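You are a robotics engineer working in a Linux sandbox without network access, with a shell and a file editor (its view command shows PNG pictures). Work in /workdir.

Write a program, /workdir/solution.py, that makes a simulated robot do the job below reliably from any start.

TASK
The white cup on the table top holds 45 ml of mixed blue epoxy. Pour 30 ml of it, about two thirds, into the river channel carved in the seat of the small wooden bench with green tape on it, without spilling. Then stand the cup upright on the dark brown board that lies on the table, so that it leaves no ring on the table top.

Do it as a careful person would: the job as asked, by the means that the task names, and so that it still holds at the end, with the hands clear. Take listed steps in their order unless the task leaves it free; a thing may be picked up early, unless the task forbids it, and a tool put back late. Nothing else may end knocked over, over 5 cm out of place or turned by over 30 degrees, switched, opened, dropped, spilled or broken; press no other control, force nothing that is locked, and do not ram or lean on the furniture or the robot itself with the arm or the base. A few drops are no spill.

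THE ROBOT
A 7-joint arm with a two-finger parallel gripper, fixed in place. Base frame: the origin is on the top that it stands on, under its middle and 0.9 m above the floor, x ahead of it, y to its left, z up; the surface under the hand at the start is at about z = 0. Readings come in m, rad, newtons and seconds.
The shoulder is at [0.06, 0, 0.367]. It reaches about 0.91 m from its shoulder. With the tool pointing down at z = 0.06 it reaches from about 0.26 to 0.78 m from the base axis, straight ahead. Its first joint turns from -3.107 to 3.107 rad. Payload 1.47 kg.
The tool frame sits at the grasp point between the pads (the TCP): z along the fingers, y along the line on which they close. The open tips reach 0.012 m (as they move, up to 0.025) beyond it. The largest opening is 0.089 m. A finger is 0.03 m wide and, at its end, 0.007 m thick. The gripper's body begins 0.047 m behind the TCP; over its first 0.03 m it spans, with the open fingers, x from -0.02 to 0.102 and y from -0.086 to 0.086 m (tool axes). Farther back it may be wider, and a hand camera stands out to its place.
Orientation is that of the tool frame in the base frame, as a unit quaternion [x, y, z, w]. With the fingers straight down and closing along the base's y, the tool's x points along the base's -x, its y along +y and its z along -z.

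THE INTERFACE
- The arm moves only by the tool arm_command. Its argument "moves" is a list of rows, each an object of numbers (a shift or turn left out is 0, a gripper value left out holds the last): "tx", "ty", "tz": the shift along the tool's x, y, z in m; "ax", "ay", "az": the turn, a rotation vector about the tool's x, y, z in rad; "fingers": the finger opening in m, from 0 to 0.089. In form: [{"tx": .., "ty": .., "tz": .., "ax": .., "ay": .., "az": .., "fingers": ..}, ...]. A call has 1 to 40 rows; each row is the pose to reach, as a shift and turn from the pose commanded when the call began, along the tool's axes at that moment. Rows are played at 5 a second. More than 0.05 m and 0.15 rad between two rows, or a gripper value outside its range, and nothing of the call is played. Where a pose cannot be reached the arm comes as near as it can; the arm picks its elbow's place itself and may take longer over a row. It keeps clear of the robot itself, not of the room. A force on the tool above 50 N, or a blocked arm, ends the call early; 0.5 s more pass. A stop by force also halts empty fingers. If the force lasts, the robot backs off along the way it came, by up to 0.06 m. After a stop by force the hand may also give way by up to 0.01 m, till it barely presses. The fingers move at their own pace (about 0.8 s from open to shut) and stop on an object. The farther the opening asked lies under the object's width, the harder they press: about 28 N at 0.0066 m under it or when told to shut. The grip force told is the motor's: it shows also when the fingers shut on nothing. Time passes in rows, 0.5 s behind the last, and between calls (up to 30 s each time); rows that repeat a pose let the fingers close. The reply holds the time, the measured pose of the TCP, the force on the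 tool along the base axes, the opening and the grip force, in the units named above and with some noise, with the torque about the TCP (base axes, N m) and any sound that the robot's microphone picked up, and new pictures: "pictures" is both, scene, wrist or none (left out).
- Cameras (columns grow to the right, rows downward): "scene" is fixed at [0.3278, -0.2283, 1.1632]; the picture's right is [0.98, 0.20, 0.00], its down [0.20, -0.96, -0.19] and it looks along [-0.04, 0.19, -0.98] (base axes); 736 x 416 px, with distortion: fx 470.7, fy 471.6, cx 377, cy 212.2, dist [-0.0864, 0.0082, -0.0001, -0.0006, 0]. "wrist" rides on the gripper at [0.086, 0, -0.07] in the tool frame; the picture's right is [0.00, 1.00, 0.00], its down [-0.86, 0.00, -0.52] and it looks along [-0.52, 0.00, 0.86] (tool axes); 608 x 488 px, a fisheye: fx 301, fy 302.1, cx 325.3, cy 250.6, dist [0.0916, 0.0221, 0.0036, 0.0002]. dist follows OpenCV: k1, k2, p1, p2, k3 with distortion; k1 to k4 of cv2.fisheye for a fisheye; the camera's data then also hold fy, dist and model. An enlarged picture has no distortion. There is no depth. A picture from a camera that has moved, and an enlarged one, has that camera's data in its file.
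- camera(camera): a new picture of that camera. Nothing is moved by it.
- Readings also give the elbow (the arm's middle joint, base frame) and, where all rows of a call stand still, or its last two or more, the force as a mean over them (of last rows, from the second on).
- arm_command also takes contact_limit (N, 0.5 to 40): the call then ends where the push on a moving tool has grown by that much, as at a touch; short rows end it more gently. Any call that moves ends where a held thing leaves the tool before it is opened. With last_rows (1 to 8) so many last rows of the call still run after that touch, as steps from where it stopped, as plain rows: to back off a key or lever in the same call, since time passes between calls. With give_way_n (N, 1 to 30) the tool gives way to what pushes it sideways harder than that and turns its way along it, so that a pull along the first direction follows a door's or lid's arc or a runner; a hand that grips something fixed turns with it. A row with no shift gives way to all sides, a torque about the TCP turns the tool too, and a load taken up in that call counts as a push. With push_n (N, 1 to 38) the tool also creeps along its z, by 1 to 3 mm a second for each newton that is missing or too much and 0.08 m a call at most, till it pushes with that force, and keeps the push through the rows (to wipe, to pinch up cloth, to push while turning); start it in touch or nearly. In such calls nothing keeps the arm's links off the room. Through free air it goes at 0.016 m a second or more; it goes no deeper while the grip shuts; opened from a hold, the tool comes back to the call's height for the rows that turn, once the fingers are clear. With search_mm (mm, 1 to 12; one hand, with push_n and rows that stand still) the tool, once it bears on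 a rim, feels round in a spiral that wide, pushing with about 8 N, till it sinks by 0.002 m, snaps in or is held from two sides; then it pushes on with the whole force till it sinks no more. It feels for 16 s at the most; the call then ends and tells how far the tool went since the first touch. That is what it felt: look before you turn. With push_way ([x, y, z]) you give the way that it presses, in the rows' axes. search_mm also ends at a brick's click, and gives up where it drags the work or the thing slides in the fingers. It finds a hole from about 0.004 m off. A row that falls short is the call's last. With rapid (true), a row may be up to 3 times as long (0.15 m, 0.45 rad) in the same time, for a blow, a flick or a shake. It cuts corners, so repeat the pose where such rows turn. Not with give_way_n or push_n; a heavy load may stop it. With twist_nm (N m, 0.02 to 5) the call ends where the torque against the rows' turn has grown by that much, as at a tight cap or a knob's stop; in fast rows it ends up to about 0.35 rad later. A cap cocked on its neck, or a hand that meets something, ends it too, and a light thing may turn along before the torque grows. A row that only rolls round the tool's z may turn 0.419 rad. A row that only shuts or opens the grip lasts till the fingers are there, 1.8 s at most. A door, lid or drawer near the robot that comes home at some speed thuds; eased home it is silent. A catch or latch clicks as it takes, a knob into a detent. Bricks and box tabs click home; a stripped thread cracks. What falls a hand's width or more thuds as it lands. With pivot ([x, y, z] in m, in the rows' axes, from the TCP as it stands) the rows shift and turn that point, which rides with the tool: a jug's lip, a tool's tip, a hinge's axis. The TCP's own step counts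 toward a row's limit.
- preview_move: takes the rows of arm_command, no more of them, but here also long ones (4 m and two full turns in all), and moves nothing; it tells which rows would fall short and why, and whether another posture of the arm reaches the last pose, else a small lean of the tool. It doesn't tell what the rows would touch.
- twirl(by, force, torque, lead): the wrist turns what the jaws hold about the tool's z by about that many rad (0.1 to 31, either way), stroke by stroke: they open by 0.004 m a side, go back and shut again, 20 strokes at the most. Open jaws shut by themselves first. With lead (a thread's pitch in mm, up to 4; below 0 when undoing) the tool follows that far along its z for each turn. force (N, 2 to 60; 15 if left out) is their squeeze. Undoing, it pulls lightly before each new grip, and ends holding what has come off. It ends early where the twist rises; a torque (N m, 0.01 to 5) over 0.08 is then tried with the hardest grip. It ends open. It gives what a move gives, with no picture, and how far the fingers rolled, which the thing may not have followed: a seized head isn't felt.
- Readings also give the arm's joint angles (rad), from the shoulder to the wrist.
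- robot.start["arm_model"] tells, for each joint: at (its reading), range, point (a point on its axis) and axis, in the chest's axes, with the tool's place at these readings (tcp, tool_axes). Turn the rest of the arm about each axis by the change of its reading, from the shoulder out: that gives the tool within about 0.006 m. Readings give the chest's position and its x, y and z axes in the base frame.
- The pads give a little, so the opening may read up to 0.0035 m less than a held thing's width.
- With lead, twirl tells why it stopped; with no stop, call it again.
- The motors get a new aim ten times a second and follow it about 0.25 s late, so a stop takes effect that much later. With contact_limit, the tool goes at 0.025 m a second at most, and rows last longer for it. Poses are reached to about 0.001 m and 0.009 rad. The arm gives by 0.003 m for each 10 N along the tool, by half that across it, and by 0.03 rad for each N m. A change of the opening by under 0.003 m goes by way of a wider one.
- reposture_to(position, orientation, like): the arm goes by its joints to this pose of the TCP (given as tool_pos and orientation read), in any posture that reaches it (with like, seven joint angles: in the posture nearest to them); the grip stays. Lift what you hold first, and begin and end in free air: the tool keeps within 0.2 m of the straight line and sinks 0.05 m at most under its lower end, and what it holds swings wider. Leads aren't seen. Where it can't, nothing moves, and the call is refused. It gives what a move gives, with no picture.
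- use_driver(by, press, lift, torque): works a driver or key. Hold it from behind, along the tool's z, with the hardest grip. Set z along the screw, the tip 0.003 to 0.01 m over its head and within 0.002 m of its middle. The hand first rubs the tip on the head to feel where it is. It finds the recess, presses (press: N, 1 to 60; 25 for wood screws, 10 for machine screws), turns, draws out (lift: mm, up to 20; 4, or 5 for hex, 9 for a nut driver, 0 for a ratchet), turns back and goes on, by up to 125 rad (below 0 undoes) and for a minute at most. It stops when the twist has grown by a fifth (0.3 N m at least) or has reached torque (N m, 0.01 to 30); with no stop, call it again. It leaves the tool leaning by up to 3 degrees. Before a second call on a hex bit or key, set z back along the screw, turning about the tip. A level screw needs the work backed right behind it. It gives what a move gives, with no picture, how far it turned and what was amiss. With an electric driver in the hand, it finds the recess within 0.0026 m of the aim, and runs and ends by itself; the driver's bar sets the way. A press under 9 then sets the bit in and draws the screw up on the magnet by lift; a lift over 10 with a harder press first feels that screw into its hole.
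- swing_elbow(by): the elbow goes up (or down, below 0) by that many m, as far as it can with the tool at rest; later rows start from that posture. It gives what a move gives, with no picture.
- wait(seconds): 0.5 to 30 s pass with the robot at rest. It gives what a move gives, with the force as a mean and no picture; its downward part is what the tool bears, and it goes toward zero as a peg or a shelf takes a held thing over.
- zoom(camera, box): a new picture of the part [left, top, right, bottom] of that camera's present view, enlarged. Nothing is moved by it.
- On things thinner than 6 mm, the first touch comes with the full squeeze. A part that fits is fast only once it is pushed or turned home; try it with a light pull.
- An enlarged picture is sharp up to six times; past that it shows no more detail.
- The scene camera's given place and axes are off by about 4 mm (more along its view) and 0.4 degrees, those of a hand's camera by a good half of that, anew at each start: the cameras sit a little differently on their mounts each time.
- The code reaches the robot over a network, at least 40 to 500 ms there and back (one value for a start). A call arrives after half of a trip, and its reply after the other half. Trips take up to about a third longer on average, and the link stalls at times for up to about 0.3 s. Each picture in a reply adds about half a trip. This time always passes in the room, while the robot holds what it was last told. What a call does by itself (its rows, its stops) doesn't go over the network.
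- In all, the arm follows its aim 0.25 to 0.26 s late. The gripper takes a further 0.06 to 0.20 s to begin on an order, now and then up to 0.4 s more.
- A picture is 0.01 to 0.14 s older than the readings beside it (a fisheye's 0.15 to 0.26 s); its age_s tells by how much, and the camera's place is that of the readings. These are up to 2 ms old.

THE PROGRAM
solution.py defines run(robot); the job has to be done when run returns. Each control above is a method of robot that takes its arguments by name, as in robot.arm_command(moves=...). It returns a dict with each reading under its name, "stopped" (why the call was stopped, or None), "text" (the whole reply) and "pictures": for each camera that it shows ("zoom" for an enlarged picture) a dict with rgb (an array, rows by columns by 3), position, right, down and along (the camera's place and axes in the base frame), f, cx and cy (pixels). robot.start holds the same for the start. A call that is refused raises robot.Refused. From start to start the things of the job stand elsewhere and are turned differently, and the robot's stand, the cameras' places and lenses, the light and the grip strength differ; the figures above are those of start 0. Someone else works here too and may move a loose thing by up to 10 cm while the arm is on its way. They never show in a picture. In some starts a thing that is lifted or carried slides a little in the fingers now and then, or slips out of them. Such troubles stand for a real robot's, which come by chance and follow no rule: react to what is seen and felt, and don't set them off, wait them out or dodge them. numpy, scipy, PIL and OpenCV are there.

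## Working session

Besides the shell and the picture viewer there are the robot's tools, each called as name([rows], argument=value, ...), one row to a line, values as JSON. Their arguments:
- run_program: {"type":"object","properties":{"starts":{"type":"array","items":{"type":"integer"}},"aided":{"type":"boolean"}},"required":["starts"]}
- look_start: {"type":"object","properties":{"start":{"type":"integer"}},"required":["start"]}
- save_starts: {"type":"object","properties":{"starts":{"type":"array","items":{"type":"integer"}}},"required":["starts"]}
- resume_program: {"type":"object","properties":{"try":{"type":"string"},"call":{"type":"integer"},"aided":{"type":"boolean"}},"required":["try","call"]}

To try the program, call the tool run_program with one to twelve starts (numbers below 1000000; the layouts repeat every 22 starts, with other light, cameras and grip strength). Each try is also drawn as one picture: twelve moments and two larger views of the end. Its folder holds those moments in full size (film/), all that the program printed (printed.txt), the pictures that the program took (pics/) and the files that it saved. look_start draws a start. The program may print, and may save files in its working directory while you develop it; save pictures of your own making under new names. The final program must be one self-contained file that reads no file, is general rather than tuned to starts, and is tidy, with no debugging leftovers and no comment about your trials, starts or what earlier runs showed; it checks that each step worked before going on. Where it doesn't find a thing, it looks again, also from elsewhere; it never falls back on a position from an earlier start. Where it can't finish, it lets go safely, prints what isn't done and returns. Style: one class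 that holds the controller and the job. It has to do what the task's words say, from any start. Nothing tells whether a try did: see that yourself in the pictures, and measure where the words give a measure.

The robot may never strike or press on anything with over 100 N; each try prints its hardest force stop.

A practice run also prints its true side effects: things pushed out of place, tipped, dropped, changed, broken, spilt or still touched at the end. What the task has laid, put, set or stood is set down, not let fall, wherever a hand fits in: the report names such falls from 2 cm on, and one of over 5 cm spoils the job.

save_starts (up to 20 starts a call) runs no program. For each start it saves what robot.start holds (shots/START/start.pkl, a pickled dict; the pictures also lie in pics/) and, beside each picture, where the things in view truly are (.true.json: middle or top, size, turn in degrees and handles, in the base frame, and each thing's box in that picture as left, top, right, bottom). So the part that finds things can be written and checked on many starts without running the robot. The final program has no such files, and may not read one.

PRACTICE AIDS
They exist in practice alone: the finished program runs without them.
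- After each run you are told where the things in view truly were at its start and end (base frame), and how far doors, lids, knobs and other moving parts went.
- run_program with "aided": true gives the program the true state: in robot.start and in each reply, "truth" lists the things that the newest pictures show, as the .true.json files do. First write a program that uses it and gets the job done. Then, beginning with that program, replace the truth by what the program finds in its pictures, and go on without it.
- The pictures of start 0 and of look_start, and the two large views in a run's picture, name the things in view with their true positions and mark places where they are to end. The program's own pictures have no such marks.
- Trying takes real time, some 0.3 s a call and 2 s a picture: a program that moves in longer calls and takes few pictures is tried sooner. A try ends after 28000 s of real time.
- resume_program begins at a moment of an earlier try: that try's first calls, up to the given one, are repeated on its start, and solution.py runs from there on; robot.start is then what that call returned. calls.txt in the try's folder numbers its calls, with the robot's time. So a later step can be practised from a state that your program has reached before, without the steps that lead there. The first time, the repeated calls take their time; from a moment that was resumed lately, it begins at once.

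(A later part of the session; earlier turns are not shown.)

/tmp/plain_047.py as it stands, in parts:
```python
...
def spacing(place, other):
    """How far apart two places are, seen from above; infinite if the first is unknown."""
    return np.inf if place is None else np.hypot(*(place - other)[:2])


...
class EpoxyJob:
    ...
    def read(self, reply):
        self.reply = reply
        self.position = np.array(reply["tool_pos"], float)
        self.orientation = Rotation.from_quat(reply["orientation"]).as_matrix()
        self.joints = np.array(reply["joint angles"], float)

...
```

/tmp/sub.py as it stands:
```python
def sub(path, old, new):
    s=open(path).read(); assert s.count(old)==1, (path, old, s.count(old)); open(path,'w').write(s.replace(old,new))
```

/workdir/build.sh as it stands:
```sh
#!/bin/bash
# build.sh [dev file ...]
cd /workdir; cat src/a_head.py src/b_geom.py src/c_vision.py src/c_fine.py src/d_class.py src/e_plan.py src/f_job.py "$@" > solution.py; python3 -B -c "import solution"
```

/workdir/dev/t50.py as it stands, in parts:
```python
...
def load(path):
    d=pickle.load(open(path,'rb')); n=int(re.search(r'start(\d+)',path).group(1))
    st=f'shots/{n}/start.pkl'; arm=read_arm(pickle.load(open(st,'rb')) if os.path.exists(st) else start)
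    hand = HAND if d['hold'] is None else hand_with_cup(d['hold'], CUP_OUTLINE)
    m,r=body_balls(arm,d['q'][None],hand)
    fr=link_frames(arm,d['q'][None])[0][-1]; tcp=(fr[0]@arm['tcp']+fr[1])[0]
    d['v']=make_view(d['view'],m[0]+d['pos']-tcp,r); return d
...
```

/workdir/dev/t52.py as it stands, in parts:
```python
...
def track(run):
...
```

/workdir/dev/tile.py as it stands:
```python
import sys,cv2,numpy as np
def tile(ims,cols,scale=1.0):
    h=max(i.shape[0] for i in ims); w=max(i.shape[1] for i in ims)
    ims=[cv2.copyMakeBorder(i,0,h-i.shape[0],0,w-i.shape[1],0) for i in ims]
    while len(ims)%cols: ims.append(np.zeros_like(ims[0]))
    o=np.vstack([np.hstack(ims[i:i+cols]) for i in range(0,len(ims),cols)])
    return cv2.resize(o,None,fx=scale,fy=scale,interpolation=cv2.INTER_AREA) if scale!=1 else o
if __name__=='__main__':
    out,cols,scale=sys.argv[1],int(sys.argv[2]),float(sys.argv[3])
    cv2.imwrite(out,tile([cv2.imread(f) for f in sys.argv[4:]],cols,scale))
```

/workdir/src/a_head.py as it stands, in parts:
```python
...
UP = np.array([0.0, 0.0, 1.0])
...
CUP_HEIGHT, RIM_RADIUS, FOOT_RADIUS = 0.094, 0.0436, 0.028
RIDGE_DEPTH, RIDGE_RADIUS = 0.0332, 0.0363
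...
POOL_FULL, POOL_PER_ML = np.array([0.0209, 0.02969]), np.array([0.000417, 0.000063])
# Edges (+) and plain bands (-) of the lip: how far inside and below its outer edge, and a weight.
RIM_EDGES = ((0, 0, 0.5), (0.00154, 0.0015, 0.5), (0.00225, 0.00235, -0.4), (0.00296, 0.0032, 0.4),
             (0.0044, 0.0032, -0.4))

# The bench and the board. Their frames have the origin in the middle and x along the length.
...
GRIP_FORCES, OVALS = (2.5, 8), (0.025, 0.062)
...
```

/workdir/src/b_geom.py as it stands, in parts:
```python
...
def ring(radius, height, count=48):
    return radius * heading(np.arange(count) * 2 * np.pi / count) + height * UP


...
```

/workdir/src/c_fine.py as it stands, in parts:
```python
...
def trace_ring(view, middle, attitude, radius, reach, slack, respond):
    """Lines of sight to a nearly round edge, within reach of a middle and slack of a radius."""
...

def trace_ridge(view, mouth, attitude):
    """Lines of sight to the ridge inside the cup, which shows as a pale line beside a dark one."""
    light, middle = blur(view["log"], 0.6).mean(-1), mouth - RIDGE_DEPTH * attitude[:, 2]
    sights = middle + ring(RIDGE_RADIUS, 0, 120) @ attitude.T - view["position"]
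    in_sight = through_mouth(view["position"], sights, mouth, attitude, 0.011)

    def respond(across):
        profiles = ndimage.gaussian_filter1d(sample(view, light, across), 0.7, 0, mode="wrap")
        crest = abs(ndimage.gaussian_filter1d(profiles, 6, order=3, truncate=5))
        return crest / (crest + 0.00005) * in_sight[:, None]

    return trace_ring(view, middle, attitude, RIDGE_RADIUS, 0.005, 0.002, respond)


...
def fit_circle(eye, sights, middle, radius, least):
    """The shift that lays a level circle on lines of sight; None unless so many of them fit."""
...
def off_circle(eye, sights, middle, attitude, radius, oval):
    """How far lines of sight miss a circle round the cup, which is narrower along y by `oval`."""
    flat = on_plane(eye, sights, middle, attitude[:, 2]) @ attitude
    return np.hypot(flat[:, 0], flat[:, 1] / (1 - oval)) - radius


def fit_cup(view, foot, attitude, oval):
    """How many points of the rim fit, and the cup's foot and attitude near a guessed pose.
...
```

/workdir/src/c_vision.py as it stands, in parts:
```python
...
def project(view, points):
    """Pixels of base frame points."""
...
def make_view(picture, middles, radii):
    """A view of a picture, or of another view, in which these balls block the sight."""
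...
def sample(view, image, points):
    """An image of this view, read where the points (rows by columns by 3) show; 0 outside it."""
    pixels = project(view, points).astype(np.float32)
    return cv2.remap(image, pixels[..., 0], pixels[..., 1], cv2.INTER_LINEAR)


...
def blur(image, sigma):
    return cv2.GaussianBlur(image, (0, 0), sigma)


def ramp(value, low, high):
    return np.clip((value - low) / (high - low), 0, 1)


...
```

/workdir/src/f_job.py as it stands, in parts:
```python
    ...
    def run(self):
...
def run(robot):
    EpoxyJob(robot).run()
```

View /workdir/out/a.png

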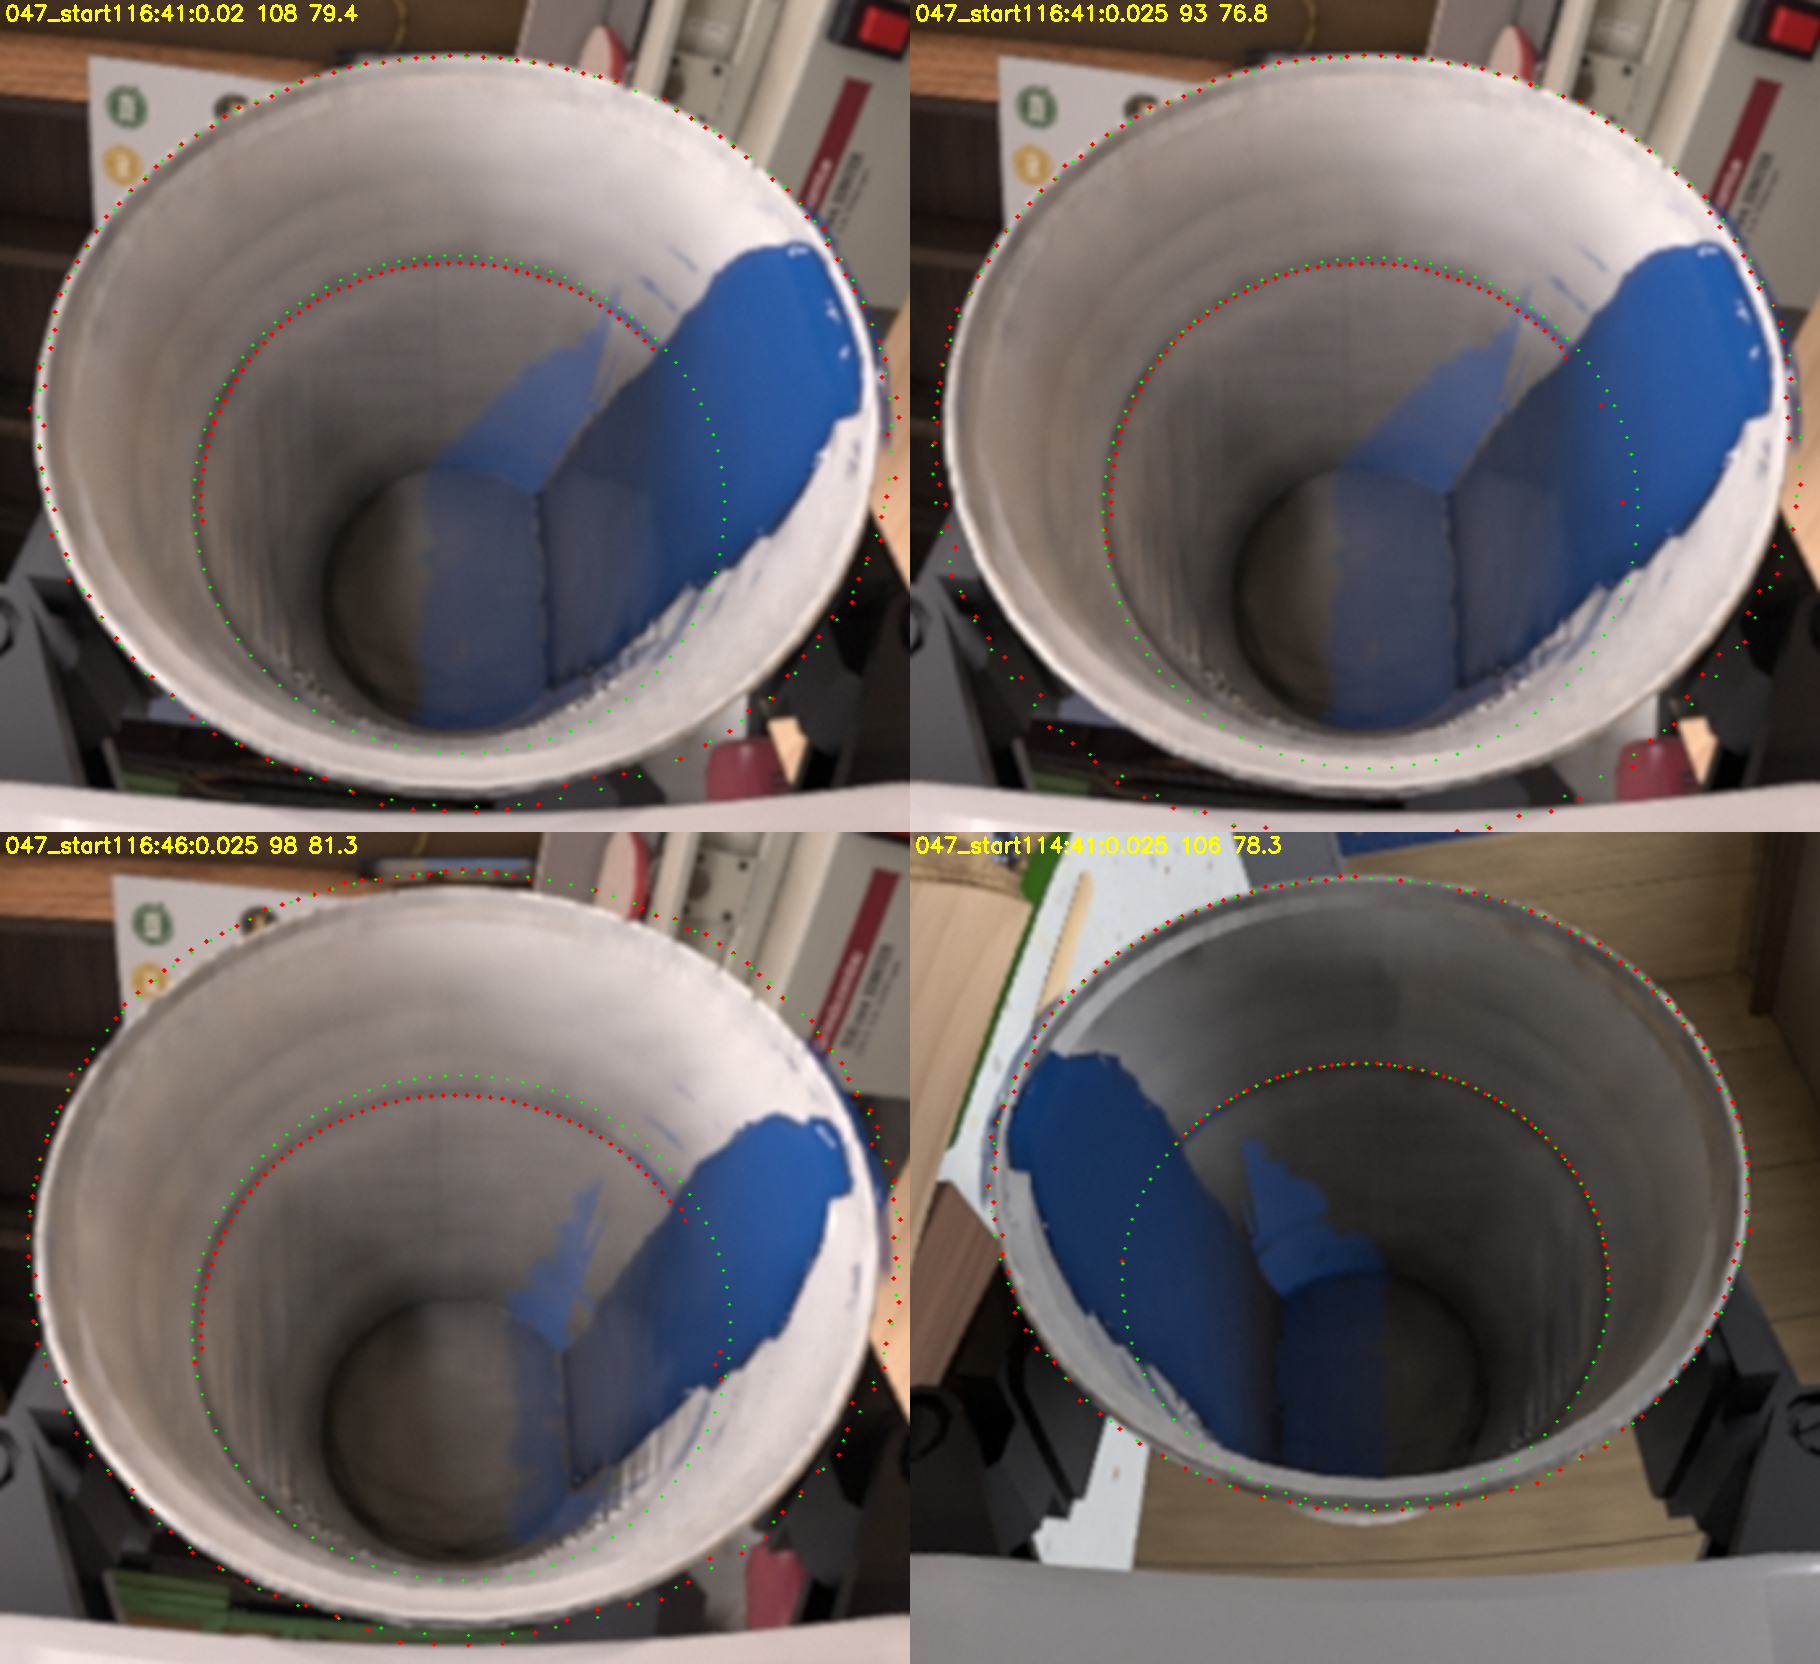

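```bash
cd /workdir; cat > dev/t55.py <<'EOF'
# builds a set of held-cup views
import sys; sys.path.insert(0,'dev')
from t52 import *
import pickle
from multiprocessing import Pool
def one(run):
    out=[]
    if os.path.exists(run+'/say.txt'):
        for p in sorted(glob.glob(run+'/v*.pkl')):
            d=pickle.load(open(p,'rb'))
            if d['hold'] is None or d['camera']!='wrist' or d['box'] is not None: continue
            att=d['R']@d['hold'][1].T; foot=d['pos']-att@d['hold'][0]; t=d['truth']['mixing cup']
            if not out: out.append(None); continue
            out.append(dict(name=run[5:]+':'+p[-7:-4],view=d['view'],foot=foot,att=att,R=d['R'],oval=np.interp(d['force'],GRIP_FORCES,OVALS),centre=np.array(t['centre']),tilt=t['tilt']))
        out=out[1:]
    else:
        T=[(n,d) for n,d in track(run) if d]
        for (m,a),(n,d) in zip(T,T[1:]):
            att=d['R']@a['hold'][1].T; foot=d['pos']-att@a['hold'][0]
            out.append(dict(name=f'{run[5:]}:{n}',view={k:x for k,x in d['v'].items() if k not in('log','clear')},foot=foot,att=att,R=d['R'],oval=0.028,centre=None,tilt=None))
    keep=[o for i,o in enumerate(out) if o['att'][2,2]<0.9 or i%3==0]
    pickle.dump(keep,open(f'/tmp/held/{run[5:]}.pkl','wb')); return len(keep)
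os.makedirs('/tmp/held',exist_ok=True)
runs=[r for k in ('033','034','035','037','045','046','047') for r in sorted(glob.glob(f'runs/{k}_start*')) if 'start100' not in r]
with Pool(2) as p: print(sum(p.map(one,runs,1)))
EOF
export OMP_NUM_THREADS=1 OPENBLAS_NUM_THREADS=1; time python3 dev/t55.py
```

```text
401
real	1m37.091s
user	2m54.753s
sys	0m4.046s
```

```bash
cd /workdir; cat > dev/t56.py <<'EOF'
import sys; sys.path.insert(0,'dev')
from t52 import *
import pickle
from multiprocessing import Pool
P={}
def trace_rim(view, middle, attitude, reach, slack):
    log = blur(view["log"], 0.8)
    def respond(across):
        prof=sample(view, log, across)
        slope = abs(ndimage.gaussian_filter1d(prof, 1.5, 1, order=1)).mean(-1)
        edges, columns = slope / (slope + 0.01), np.arange(across.shape[1])
        outward, sights = across[:, 1] - across[:, 0], across - view["position"]
        step = np.linalg.norm(outward[0])
        slant = (sights * outward[:, None] / step).sum(-1) / -(sights @ attitude[:, 2])
        def inside(values,inset,depth):
            shifted = np.rint(columns - (inset + depth * slant) / step).astype(int)
            return values[np.arange(len(values))[:,None],shifted.clip(0, columns[-1])]
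        response = sum(w*inside(edges,i,d) for i,d,w in RIM_EDGES)
        if P.get('dark'):
            top,wall=inside(prof,0.0007,0.0003),inside(prof,0.0044,0.0032)
            darker=wall[...,2]-top[...,2]
            response=response-P['w']*ramp(darker,*P['dark'])
        return response
    return trace_ring(view, middle, attitude, RIM_RADIUS, reach, slack, respond)
S.trace_rim=trace_rim
L={}; _r=S.trace_ridge
def tr(*a): L['r']=_r(*a); return L['r']
S.trace_ridge=tr
def one(a):
    f,p=a; P.clear(); P.update(p); out=[]
    for o in pickle.load(open(f,'rb')):
        v=make_view(o['view'],np.zeros((0,3)),np.zeros(0)); L['r']=np.zeros((0,3))
        c,foot,att=fit_cup(v,o['foot'],o['att'],o['oval'])
        rr=np.median(abs(off_circle(v['position'],L['r'],foot+(CUP_HEIGHT-RIDGE_DEPTH)*att[:,2],att,RIDGE_RADIUS,o['oval']))) if len(L['r']) else np.nan
        e=np.full(3,np.nan) if o['centre'] is None else (foot+0.047*att[:,2]-o['centre'])@att
        tl=np.degrees(np.arccos(min(att[2,2],1)))
        out.append((o['name'],c,rr*1000,*e*1000,tl-o['tilt'] if o['tilt'] and tl>30 else np.nan,tl))
    return out
if __name__=='__main__':
  files=sorted(glob.glob('/tmp/held/*.pkl'))
  with Pool(2) as pool:
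    for k,p in enumerate(eval(sys.argv[1])):
        R=sum(pool.map(one,[(f,p) for f in files],1),[]); A=np.array([r[1:] for r in R],float)
        e=np.linalg.norm(A[:,2:5],axis=1)
        print(p,f"count mean {A[:,0].mean():.1f} <65 {(A[:,0]<=65).sum()} <=100 {(A[:,0]<=100).sum()} ridge med {np.nanmedian(A[:,1]):.2f} >0.6 {(A[:,1]>0.6).sum()} >1 {(A[:,1]>1).sum()} pos med {np.nanmedian(e):.2f} >3 {(e>3).sum()} >4 {(e>4).sum()} tilt {np.nanmean(A[:,5]):.2f} sd {np.nanstd(A[:,5]):.2f} >1 {(abs(A[:,5])>1).sum()}",flush=True)
        print('   ',[(r[0],int(r[1]),round(float(r[2]),1)) for r in R if r[2]>0.7 or r[1]<=65][:30])
        pickle.dump(R,open(f'/tmp/R{k}.pkl','wb'))
EOF
export OMP_NUM_THREADS=1 OPENBLAS_NUM_THREADS=1; time python3 dev/t56.py "[{},dict(dark=(0.4,1.0),w=0.5),dict(dark=(0.2,0.7),w=0.5)]"
```

```text
{} count mean 112.0 <65 1 <=100 52 ridge med 0.18 >0.6 74 >1 50 pos med 1.39 >3 6 >4 1 tilt -0.07 sd 0.47 >1 5
    [('033_start1:031', 110, 1.2), ('033_start1:034', 106, 1.2), ('033_start31:031', 113, 1.4), ('033_start31:034', 109, 1.2), ('033_start4:033', 116, 1.3), ('033_start5:027', 118, 1.0), ('033_start5:031', 111, 1.4), ('033_start5:034', 113, 1.5), ('034_start11:026', 111, 0.9), ('034_start11:030', 108, 1.5), ('034_start13:034', 109, 1.0), ('034_start18:026', 109, 1.2), ('034_start18:030', 105, 1.6), ('034_start19:023', 116, 0.9), ('034_start19:027', 109, 0.8), ('034_start19:031', 106, 1.5), ('034_start19:034', 109, 1.6), ('034_start21:026', 112, 1.6), ('034_start21:030', 110, 1.6), ('034_start21:033', 103, 1.9), ('034_start28:027', 110, 1.0), ('034_start30:026', 111, 1.1), ('034_start30:030', 106, 1.8), ('034_start36:023', 107, 1.1), ('034_start36:031', 67, 2.1), ('034_start36:034', 60, 0.1), ('037_start103:027', 77, 2.9), ('037_start103:032', 109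, 1.1), ('037_start103:035', 94, 0.7), ('045_start14:032', 80, 0.7)]
{'dark': (0.4, 1.0), 'w': 0.5} count mean 112.4 <65 1 <=100 48 ridge med 0.17 >0.6 76 >1 48 pos med 1.39 >3 3 >4 1 tilt -0.13 sd 0.48 >1 4
    [('033_start1:031', 111, 1.1), ('033_start1:034', 108, 1.1), ('033_start31:031', 113, 1.4), ('033_start31:034', 109, 1.2), ('033_start4:033', 116, 1.3), ('033_start5:027', 119, 1.0), ('033_start5:031', 111, 1.5), ('033_start5:034', 114, 1.4), ('034_start11:026', 110, 0.9), ('034_start11:030', 113, 1.4), ('034_start11:033', 107, 1.5), ('034_start13:034', 111, 1.0), ('034_start18:026', 108, 1.2), ('034_start18:030', 112, 1.6), ('034_start19:023', 117, 0.8), ('034_start19:027', 109, 0.8), ('034_start19:031', 105, 1.6), ('034_start19:034', 109, 1.6), ('034_start21:026', 112, 1.7), ('034_start21:030', 106, 1.7), ('034_start21:033', 107, 2.0), ('034_start28:027', 111, 1.0), ('034_start30:026', 112, 1.0), ('034_start36:023', 111, 1.1), ('034_start36:031', 76, 2.4), ('034_start36:034', 57, 0.1), ('034_start36:043', 103, 0.8), ('037_start103:027', 77, 2.9), ('037_start103:032', 80, 0.8), ('037_start103:035', 99, 0.9)]
{'dark': (0.2, 0.7), 'w': 0.5} count mean 112.5 <65 1 <=100 49 ridge med 0.18 >0.6 78 >1 50 pos med 1.39 >3 3 >4 1 tilt -0.17 sd 0.47 >1 4
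    [('033_start1:031', 111, 1.1), ('033_start1:034', 107, 1.2), ('033_start31:031', 113, 1.3), ('033_start31:034', 110, 1.2), ('033_start4:033', 117, 1.3), ('033_start5:027', 119, 1.0), ('033_start5:031', 114, 1.4), ('033_start5:034', 113, 1.5), ('034_start11:026', 113, 0.9), ('034_start11:030', 114, 1.5), ('034_start11:033', 109, 1.5), ('034_start13:034', 107, 1.0), ('034_start18:026', 110, 1.3), ('034_start18:030', 112, 1.6), ('034_start19:023', 117, 0.8), ('034_start19:027', 110, 0.8), ('034_start19:031', 105, 1.6), ('034_start19:034', 110, 1.6), ('034_start21:026', 114, 1.7), ('034_start21:030', 103, 1.7), ('034_start21:033', 108, 1.9), ('034_start28:027', 112, 1.0), ('034_start28:034', 83, 0.7), ('034_start30:026', 113, 1.0), ('034_start36:023', 111, 1.1), ('034_start36:026', 89, 0.9), ('034_start36:031', 58, 0.1), ('034_start36:034', 83, 3.2), ('034_start36:043', 104, 0.9), ('037_start103:027', 81, 2.9)]
real	4m36.891s
user	8m46.266s
sys	0m9.706s
```

```bash
cd /workdir; cat > dev/t57.py <<'EOF'
import sys; sys.path.insert(0,'dev')
from t56 import *
from tile import tile
def rim(*a): L['rim']=trace_rim(*a); return L['rim']
S.trace_rim=rim
P.update(eval(sys.argv[1])); ims=[]
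for arg in sys.argv[2:]:
    o=[o for o in pickle.load(open(f"/tmp/held/{arg.split(':')[0]}.pkl",'rb')) if o['name']==arg][0]
    v=make_view(o['view'],np.zeros((0,3)),np.zeros(0)); oval=o['oval']
    c,f,t=fit_cup(v,o['foot'],o['att'],oval)
    s=1.85; im=cv2.resize(v['rgb'][160:480,150:500,::-1],None,fx=s,fy=s,interpolation=cv2.INTER_CUBIC)
    def dots(p,col,r):
        for x,y in (project(v,p)-(150,160)+0.5)*s-0.5: cv2.circle(im,(int(x*4),int(y*4)),r,col,-1,cv2.LINE_AA,2)
    dots(v['position']+L['rim'],(0,0,255),5); dots(v['position']+L['r'][::2],(0,0,255),4)
    dots(f+(ring(RIM_RADIUS,CUP_HEIGHT,60)*(1,1-oval,1))@t.T,(0,255,0),3); dots(f+(ring(RIDGE_RADIUS,CUP_HEIGHT-RIDGE_DEPTH,60)*(1,1-oval,1))@t.T,(0,255,0),3)
    cv2.putText(im,f"{arg} {c} {np.degrees(np.arccos(t[2,2])):.1f}/{o['tilt']}",(5,20),0,0.7,(0,255,255),2); ims.append(im)
cv2.imwrite('out/a.png',tile(ims,3))
EOF
python3 dev/t57.py "dict(dark=(0.4,1.0),w=0.5)" 034_start21:030 034_start36:031 037_start103:027 033_start5:031 047_start116:41 047_start116:46
```

```text
(no output)
```

View /workdir/out/a.png

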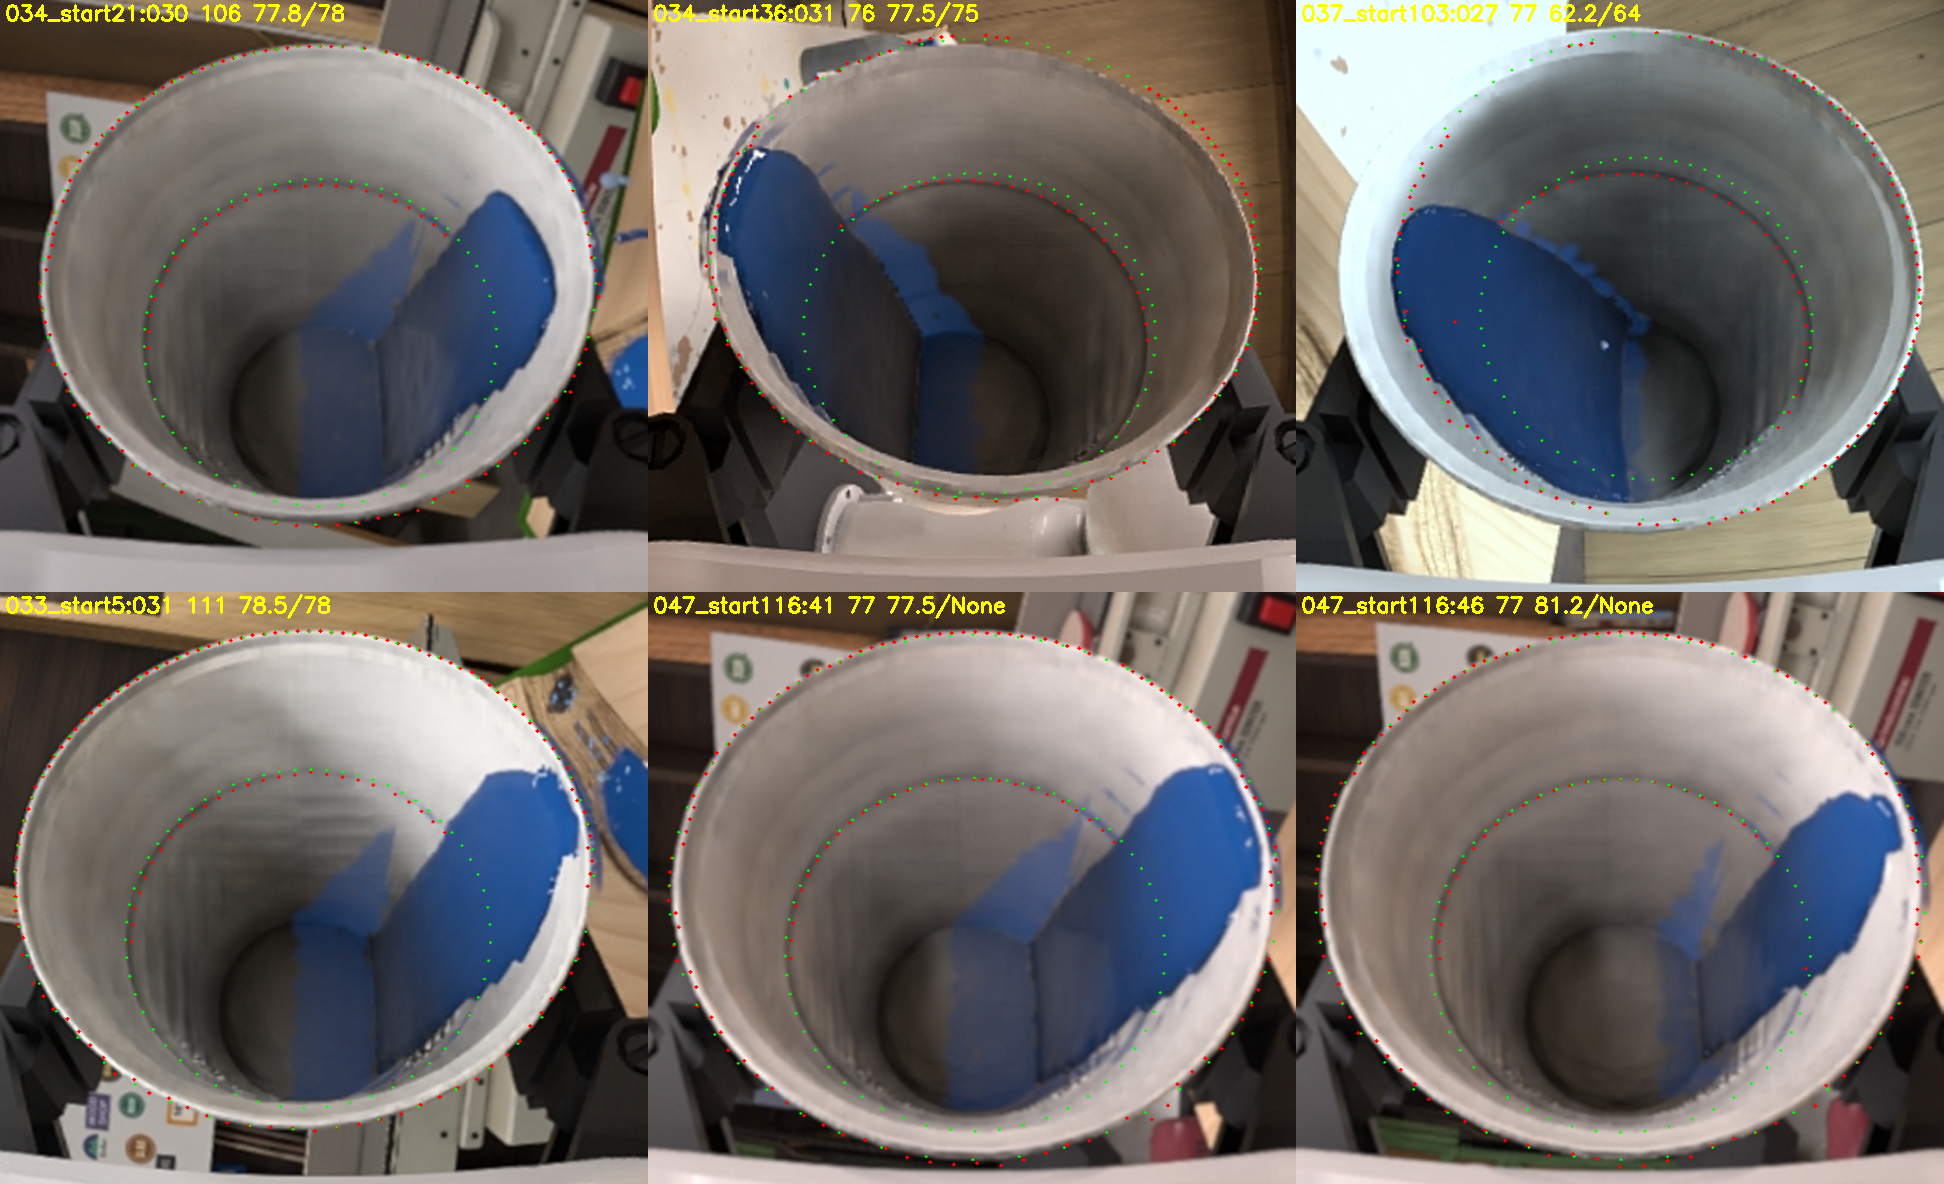

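```bash
cd /workdir; python3 - <<'EOF'
import sys; sys.path.insert(0,'/tmp')
from sub import sub
sub('dev/t56.py',"""            response=response-P['w']*ramp(darker,*P['dark'])
""","""            if P.get('red'): darker=wall[...,2]-top.min(-1)
            response=response-P['w']*ramp(darker,*P['dark'])
""")
sub('dev/t56.py',"""        c,foot,att=fit_cup(v,o['foot'],o['att'],o['oval'])
""","""        if o['att'][2,2]>0.6: continue
        best=(65,o['foot'],o['att'])
        for slide in ((0, 0, 0), (0.01, 0, -0.003), (0.018, 0, -0.009), (-0.008, 0, 0), (0, 0, -0.015),(0, 0, -0.03)):
            best=max(best,fit_cup(v,o['foot']+o['att']@slide,o['att'],o['oval']),key=score_of)
            if best[0]>100: break
        c,foot,att=best
""")
sub('dev/t56.py',"""[(r[0],int(r[1]),round(float(r[2]),1)) for r in R if r[2]>0.7 or r[1]<=65][:30])""","""len(R),[(r[0],int(r[1]),round(float(r[6]),1),round(float(r[7]),1)) for r in R if abs(r[6])>0.95 or r[1]<=85 or 'start116' in r[0]][:30])""")
EOF
export OMP_NUM_THREADS=1 OPENBLAS_NUM_THREADS=1; time python3 dev/t56.py "[{},dict(dark=(0.4,1.0),w=0.5),dict(dark=(0.5,1.1),w=0.5,red=1),dict(dark=(0.5,1.1),w=0.3,red=1)]"
```

```text
{} count mean 105.9 <65 0 <=100 34 ridge med 1.03 >0.6 85 >1 74 pos med 1.47 >3 5 >4 2 tilt -0.11 sd 0.49 >1 4
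    144 [('034_start18:030', 105, -1.0, 77.0), ('034_start36:026', 82, -0.8, 63.2), ('034_start36:031', 84, 2.0, 77.0), ('034_start36:049', 85, 0.3, 79.3), ('034_start38:026', 82, -0.6, 63.4), ('037_start103:027', 81, -1.9, 62.1), ('037_start104:026', 82, 0.3, 63.3), ('046_start2:039', 93, -1.2, 76.8), ('047_start113:40', 85, nan, 78.0), ('047_start116:35', 103, nan, 63.5), ('047_start116:41', 98, nan, 76.3), ('047_start116:46', 100, nan, 81.4)]
{'dark': (0.4, 1.0), 'w': 0.5} count mean 105.9 <65 0 <=100 33 ridge med 0.99 >0.6 83 >1 70 pos med 1.46 >3 2 >4 1 tilt -0.17 sd 0.51 >1 3
    144 [('033_start3:033', 85, 0.2, 80.2), ('033_start37:034', 96, -1.6, 79.4), ('034_start28:031', 79, -0.7, 77.3), ('034_start36:031', 76, 2.5, 77.5), ('034_start38:026', 81, -0.7, 63.3), ('034_start38:033', 83, -0.4, 79.6), ('037_start103:027', 81, -1.9, 62.1), ('037_start104:026', 79, 0.1, 63.1), ('046_start2:039', 83, -0.8, 77.2), ('047_start113:40', 85, nan, 78.0), ('047_start113:45', 84, nan, 80.0), ('047_start116:35', 106, nan, 63.6), ('047_start116:41', 100, nan, 78.3), ('047_start116:46', 80, nan, 81.1)]
{'dark': (0.5, 1.1), 'w': 0.5, 'red': 1} count mean 106.2 <65 0 <=100 33 ridge med 0.97 >0.6 82 >1 69 pos med 1.48 >3 1 >4 0 tilt -0.14 sd 0.49 >1 4
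    144 [('033_start3:033', 83, 0.2, 80.2), ('033_start37:034', 98, -1.6, 79.4), ('034_start18:030', 113, -1.0, 77.0), ('034_start28:031', 79, -0.5, 77.5), ('034_start36:031', 85, 1.1, 76.1), ('034_start36:034', 70, 2.3, 79.3), ('034_start38:026', 80, -0.7, 63.3), ('037_start103:027', 84, -1.0, 63.0), ('037_start104:026', 80, 0.2, 63.2), ('046_start2:039', 81, -0.8, 77.2), ('047_start113:34', 83, nan, 63.1), ('047_start113:40', 84, nan, 78.0), ('047_start116:35', 104, nan, 63.6), ('047_start116:41', 100, nan, 78.5), ('047_start116:46', 81, nan, 81.4)]
{'dark': (0.5, 1.1), 'w': 0.3, 'red': 1} count mean 106.0 <65 0 <=100 31 ridge med 0.99 >0.6 84 >1 70 pos med 1.48 >3 1 >4 0 tilt -0.13 sd 0.50 >1 4
    144 [('033_start3:033', 82, 0.2, 80.2), ('033_start37:034', 95, -1.2, 79.8), ('034_start28:031', 78, -0.5, 77.5), ('034_start36:026', 85, -0.9, 63.1), ('034_start36:031', 85, 1.9, 76.9), ('034_start36:034', 78, 2.1, 79.1), ('034_start38:026', 80, -0.7, 63.3), ('037_start103:027', 84, -1.0, 63.0), ('037_start104:026', 81, 0.2, 63.2), ('046_start2:039', 81, -0.8, 77.2), ('047_start113:40', 83, nan, 78.1), ('047_start116:35', 105, nan, 63.6), ('047_start116:41', 103, nan, 78.8), ('047_start116:46', 81, nan, 81.6)]
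real	5m49.149s
user	11m2.357s
sys	0m7.083s
```

```bash
cd /workdir; python3 - <<'EOF'
import sys; sys.path.insert(0,'/tmp')
from sub import sub
F='src/c_fine.py'
s=open(F).read(); i=s.index('def trace_rim('); j=s.index('def trace_ridge(')
s=s[:i]+'''def trace_rim(view, middle, attitude, reach, slack):
    """Lines of sight to the rim's outer edge, known by the white, stepped lip just inside it."""
    log = blur(view["log"], 0.8)

    def respond(across):
        profiles = sample(view, log, across)
        slope = abs(ndimage.gaussian_filter1d(profiles, 1.5, 1, order=1)).mean(-1)
        edges, (rows, columns) = slope / (slope + 0.01), np.indices(slope.shape)
        outward, sights = across[:, 1] - across[:, 0], across - view["position"]
        step = np.linalg.norm(outward[0])
        slant = (sights * outward[:, None] / step).sum(-1) / -(sights @ attitude[:, 2])

        def inside(values, inset, depth):
            shifted = np.rint(columns - (inset + depth * slant) / step).astype(int)
            return values[rows, shifted.clip(0, columns.max())]

        darker = inside(profiles, *RIM_WALL)[..., 2] - inside(profiles, *RIM_TOP).min(-1)
        return (sum(weight * inside(edges, inset, depth) for inset, depth, weight in RIM_EDGES)
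                - 0.5 * ramp(darker, 0.5, 1.1))

    return trace_ring(view, middle, attitude, RIM_RADIUS, reach, slack, respond)


'''+s[j:]
open(F,'w').write(s)
sub('src/a_head.py','''# Edges (+) and plain bands (-) of the lip: how far inside and below its outer edge, and a weight.
RIM_EDGES = ((0, 0, 0.5), (0.00154, 0.0015, 0.5), (0.00225, 0.00235, -0.4), (0.00296, 0.0032, 0.4),
             (0.0044, 0.0032, -0.4))
''','''# Rings on the lip: how far inside and below its outer edge they lie. The third figure is a weight,
# positive for an edge and negative for a plain band.
RIM_TOP, RIM_WALL = (0.0007, 0.0003), (0.0044, 0.0032)
RIM_EDGES = ((0, 0, 0.5), (0.00154, 0.0015, 0.5), (0.00225, 0.00235, -0.4), (0.00296, 0.0032, 0.4),
             (*RIM_WALL, -0.4))
''')
EOF
./build.sh; awk 'length > 100 {print FILENAME":"FNR": "$0}' src/*.py; cp /tmp/plain_047.py /tmp/old047.py
cat > dev/t58.py <<'EOF'
import sys; sys.path.insert(0,'dev'); sys.path.insert(0,'/tmp')
from t52 import *
import pickle, old047 as O
res=[]
for run in [r for k in ('033','034','045','046') for r in sorted(glob.glob(f'runs/{k}_start*'))]:
    fs=sorted(glob.glob(run+'/v*.pkl')); ds=[pickle.load(open(p,'rb')) for p in fs]
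    for d,z in zip(ds,ds[1:]):
        if z['box'] is None or d['hold'] is not None: continue
        v=make_view(d['view'],np.zeros((0,3)),np.zeros(0)); true=np.array(d['truth']['mixing cup']['centre'])-0.047*UP
        row=[]
        for M in (O,S):
            m=d['cup']+CUP_HEIGHT*UP
            s=M.trace_rim(v,m,np.eye(3),0.012,0.003); sh=fit_circle(v['position'],s,m,RIM_RADIUS,60)
            row+=[len(s),np.nan if sh is None else spacing(d['cup']+sh,true)*1000]
        res.append(row)
A=np.array(res); print(len(A),np.nanmean(A,0),np.nanmax(A,0),np.nanmin(A,0),np.isnan(A).sum(0))
n=0;C=[]
for f in sorted(glob.glob('/tmp/held/*.pkl')):
    for o in [o for o in pickle.load(open(f,'rb')) if o['att'][2,2]>0.9][::2]:
        v=make_view(o['view'],np.zeros((0,3)),np.zeros(0))
        C.append([M.fit_cup(v,o['foot'],o['att'],o['oval'])[0] for M in (O,S)])
C=np.array(C); print(len(C),C.mean(0),np.sort(C,0)[:6].T)
EOF
python3 dev/t58.py
```

```text
94 [96.06382979  1.54917875 95.62765957  1.46041995] [120.           4.08076553 120.           3.78264848] [32.          0.09938248 32.          0.09938248] [ 0 12  0 13]
107 [117.8317757  118.05607477] [[104 113 113 113 113 113]
 [104 112 113 113 113 114]]
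```

```bash
cd /workdir; ./build.sh; cp solution.py /tmp/plain_048.py
```

```text
(no output)
```

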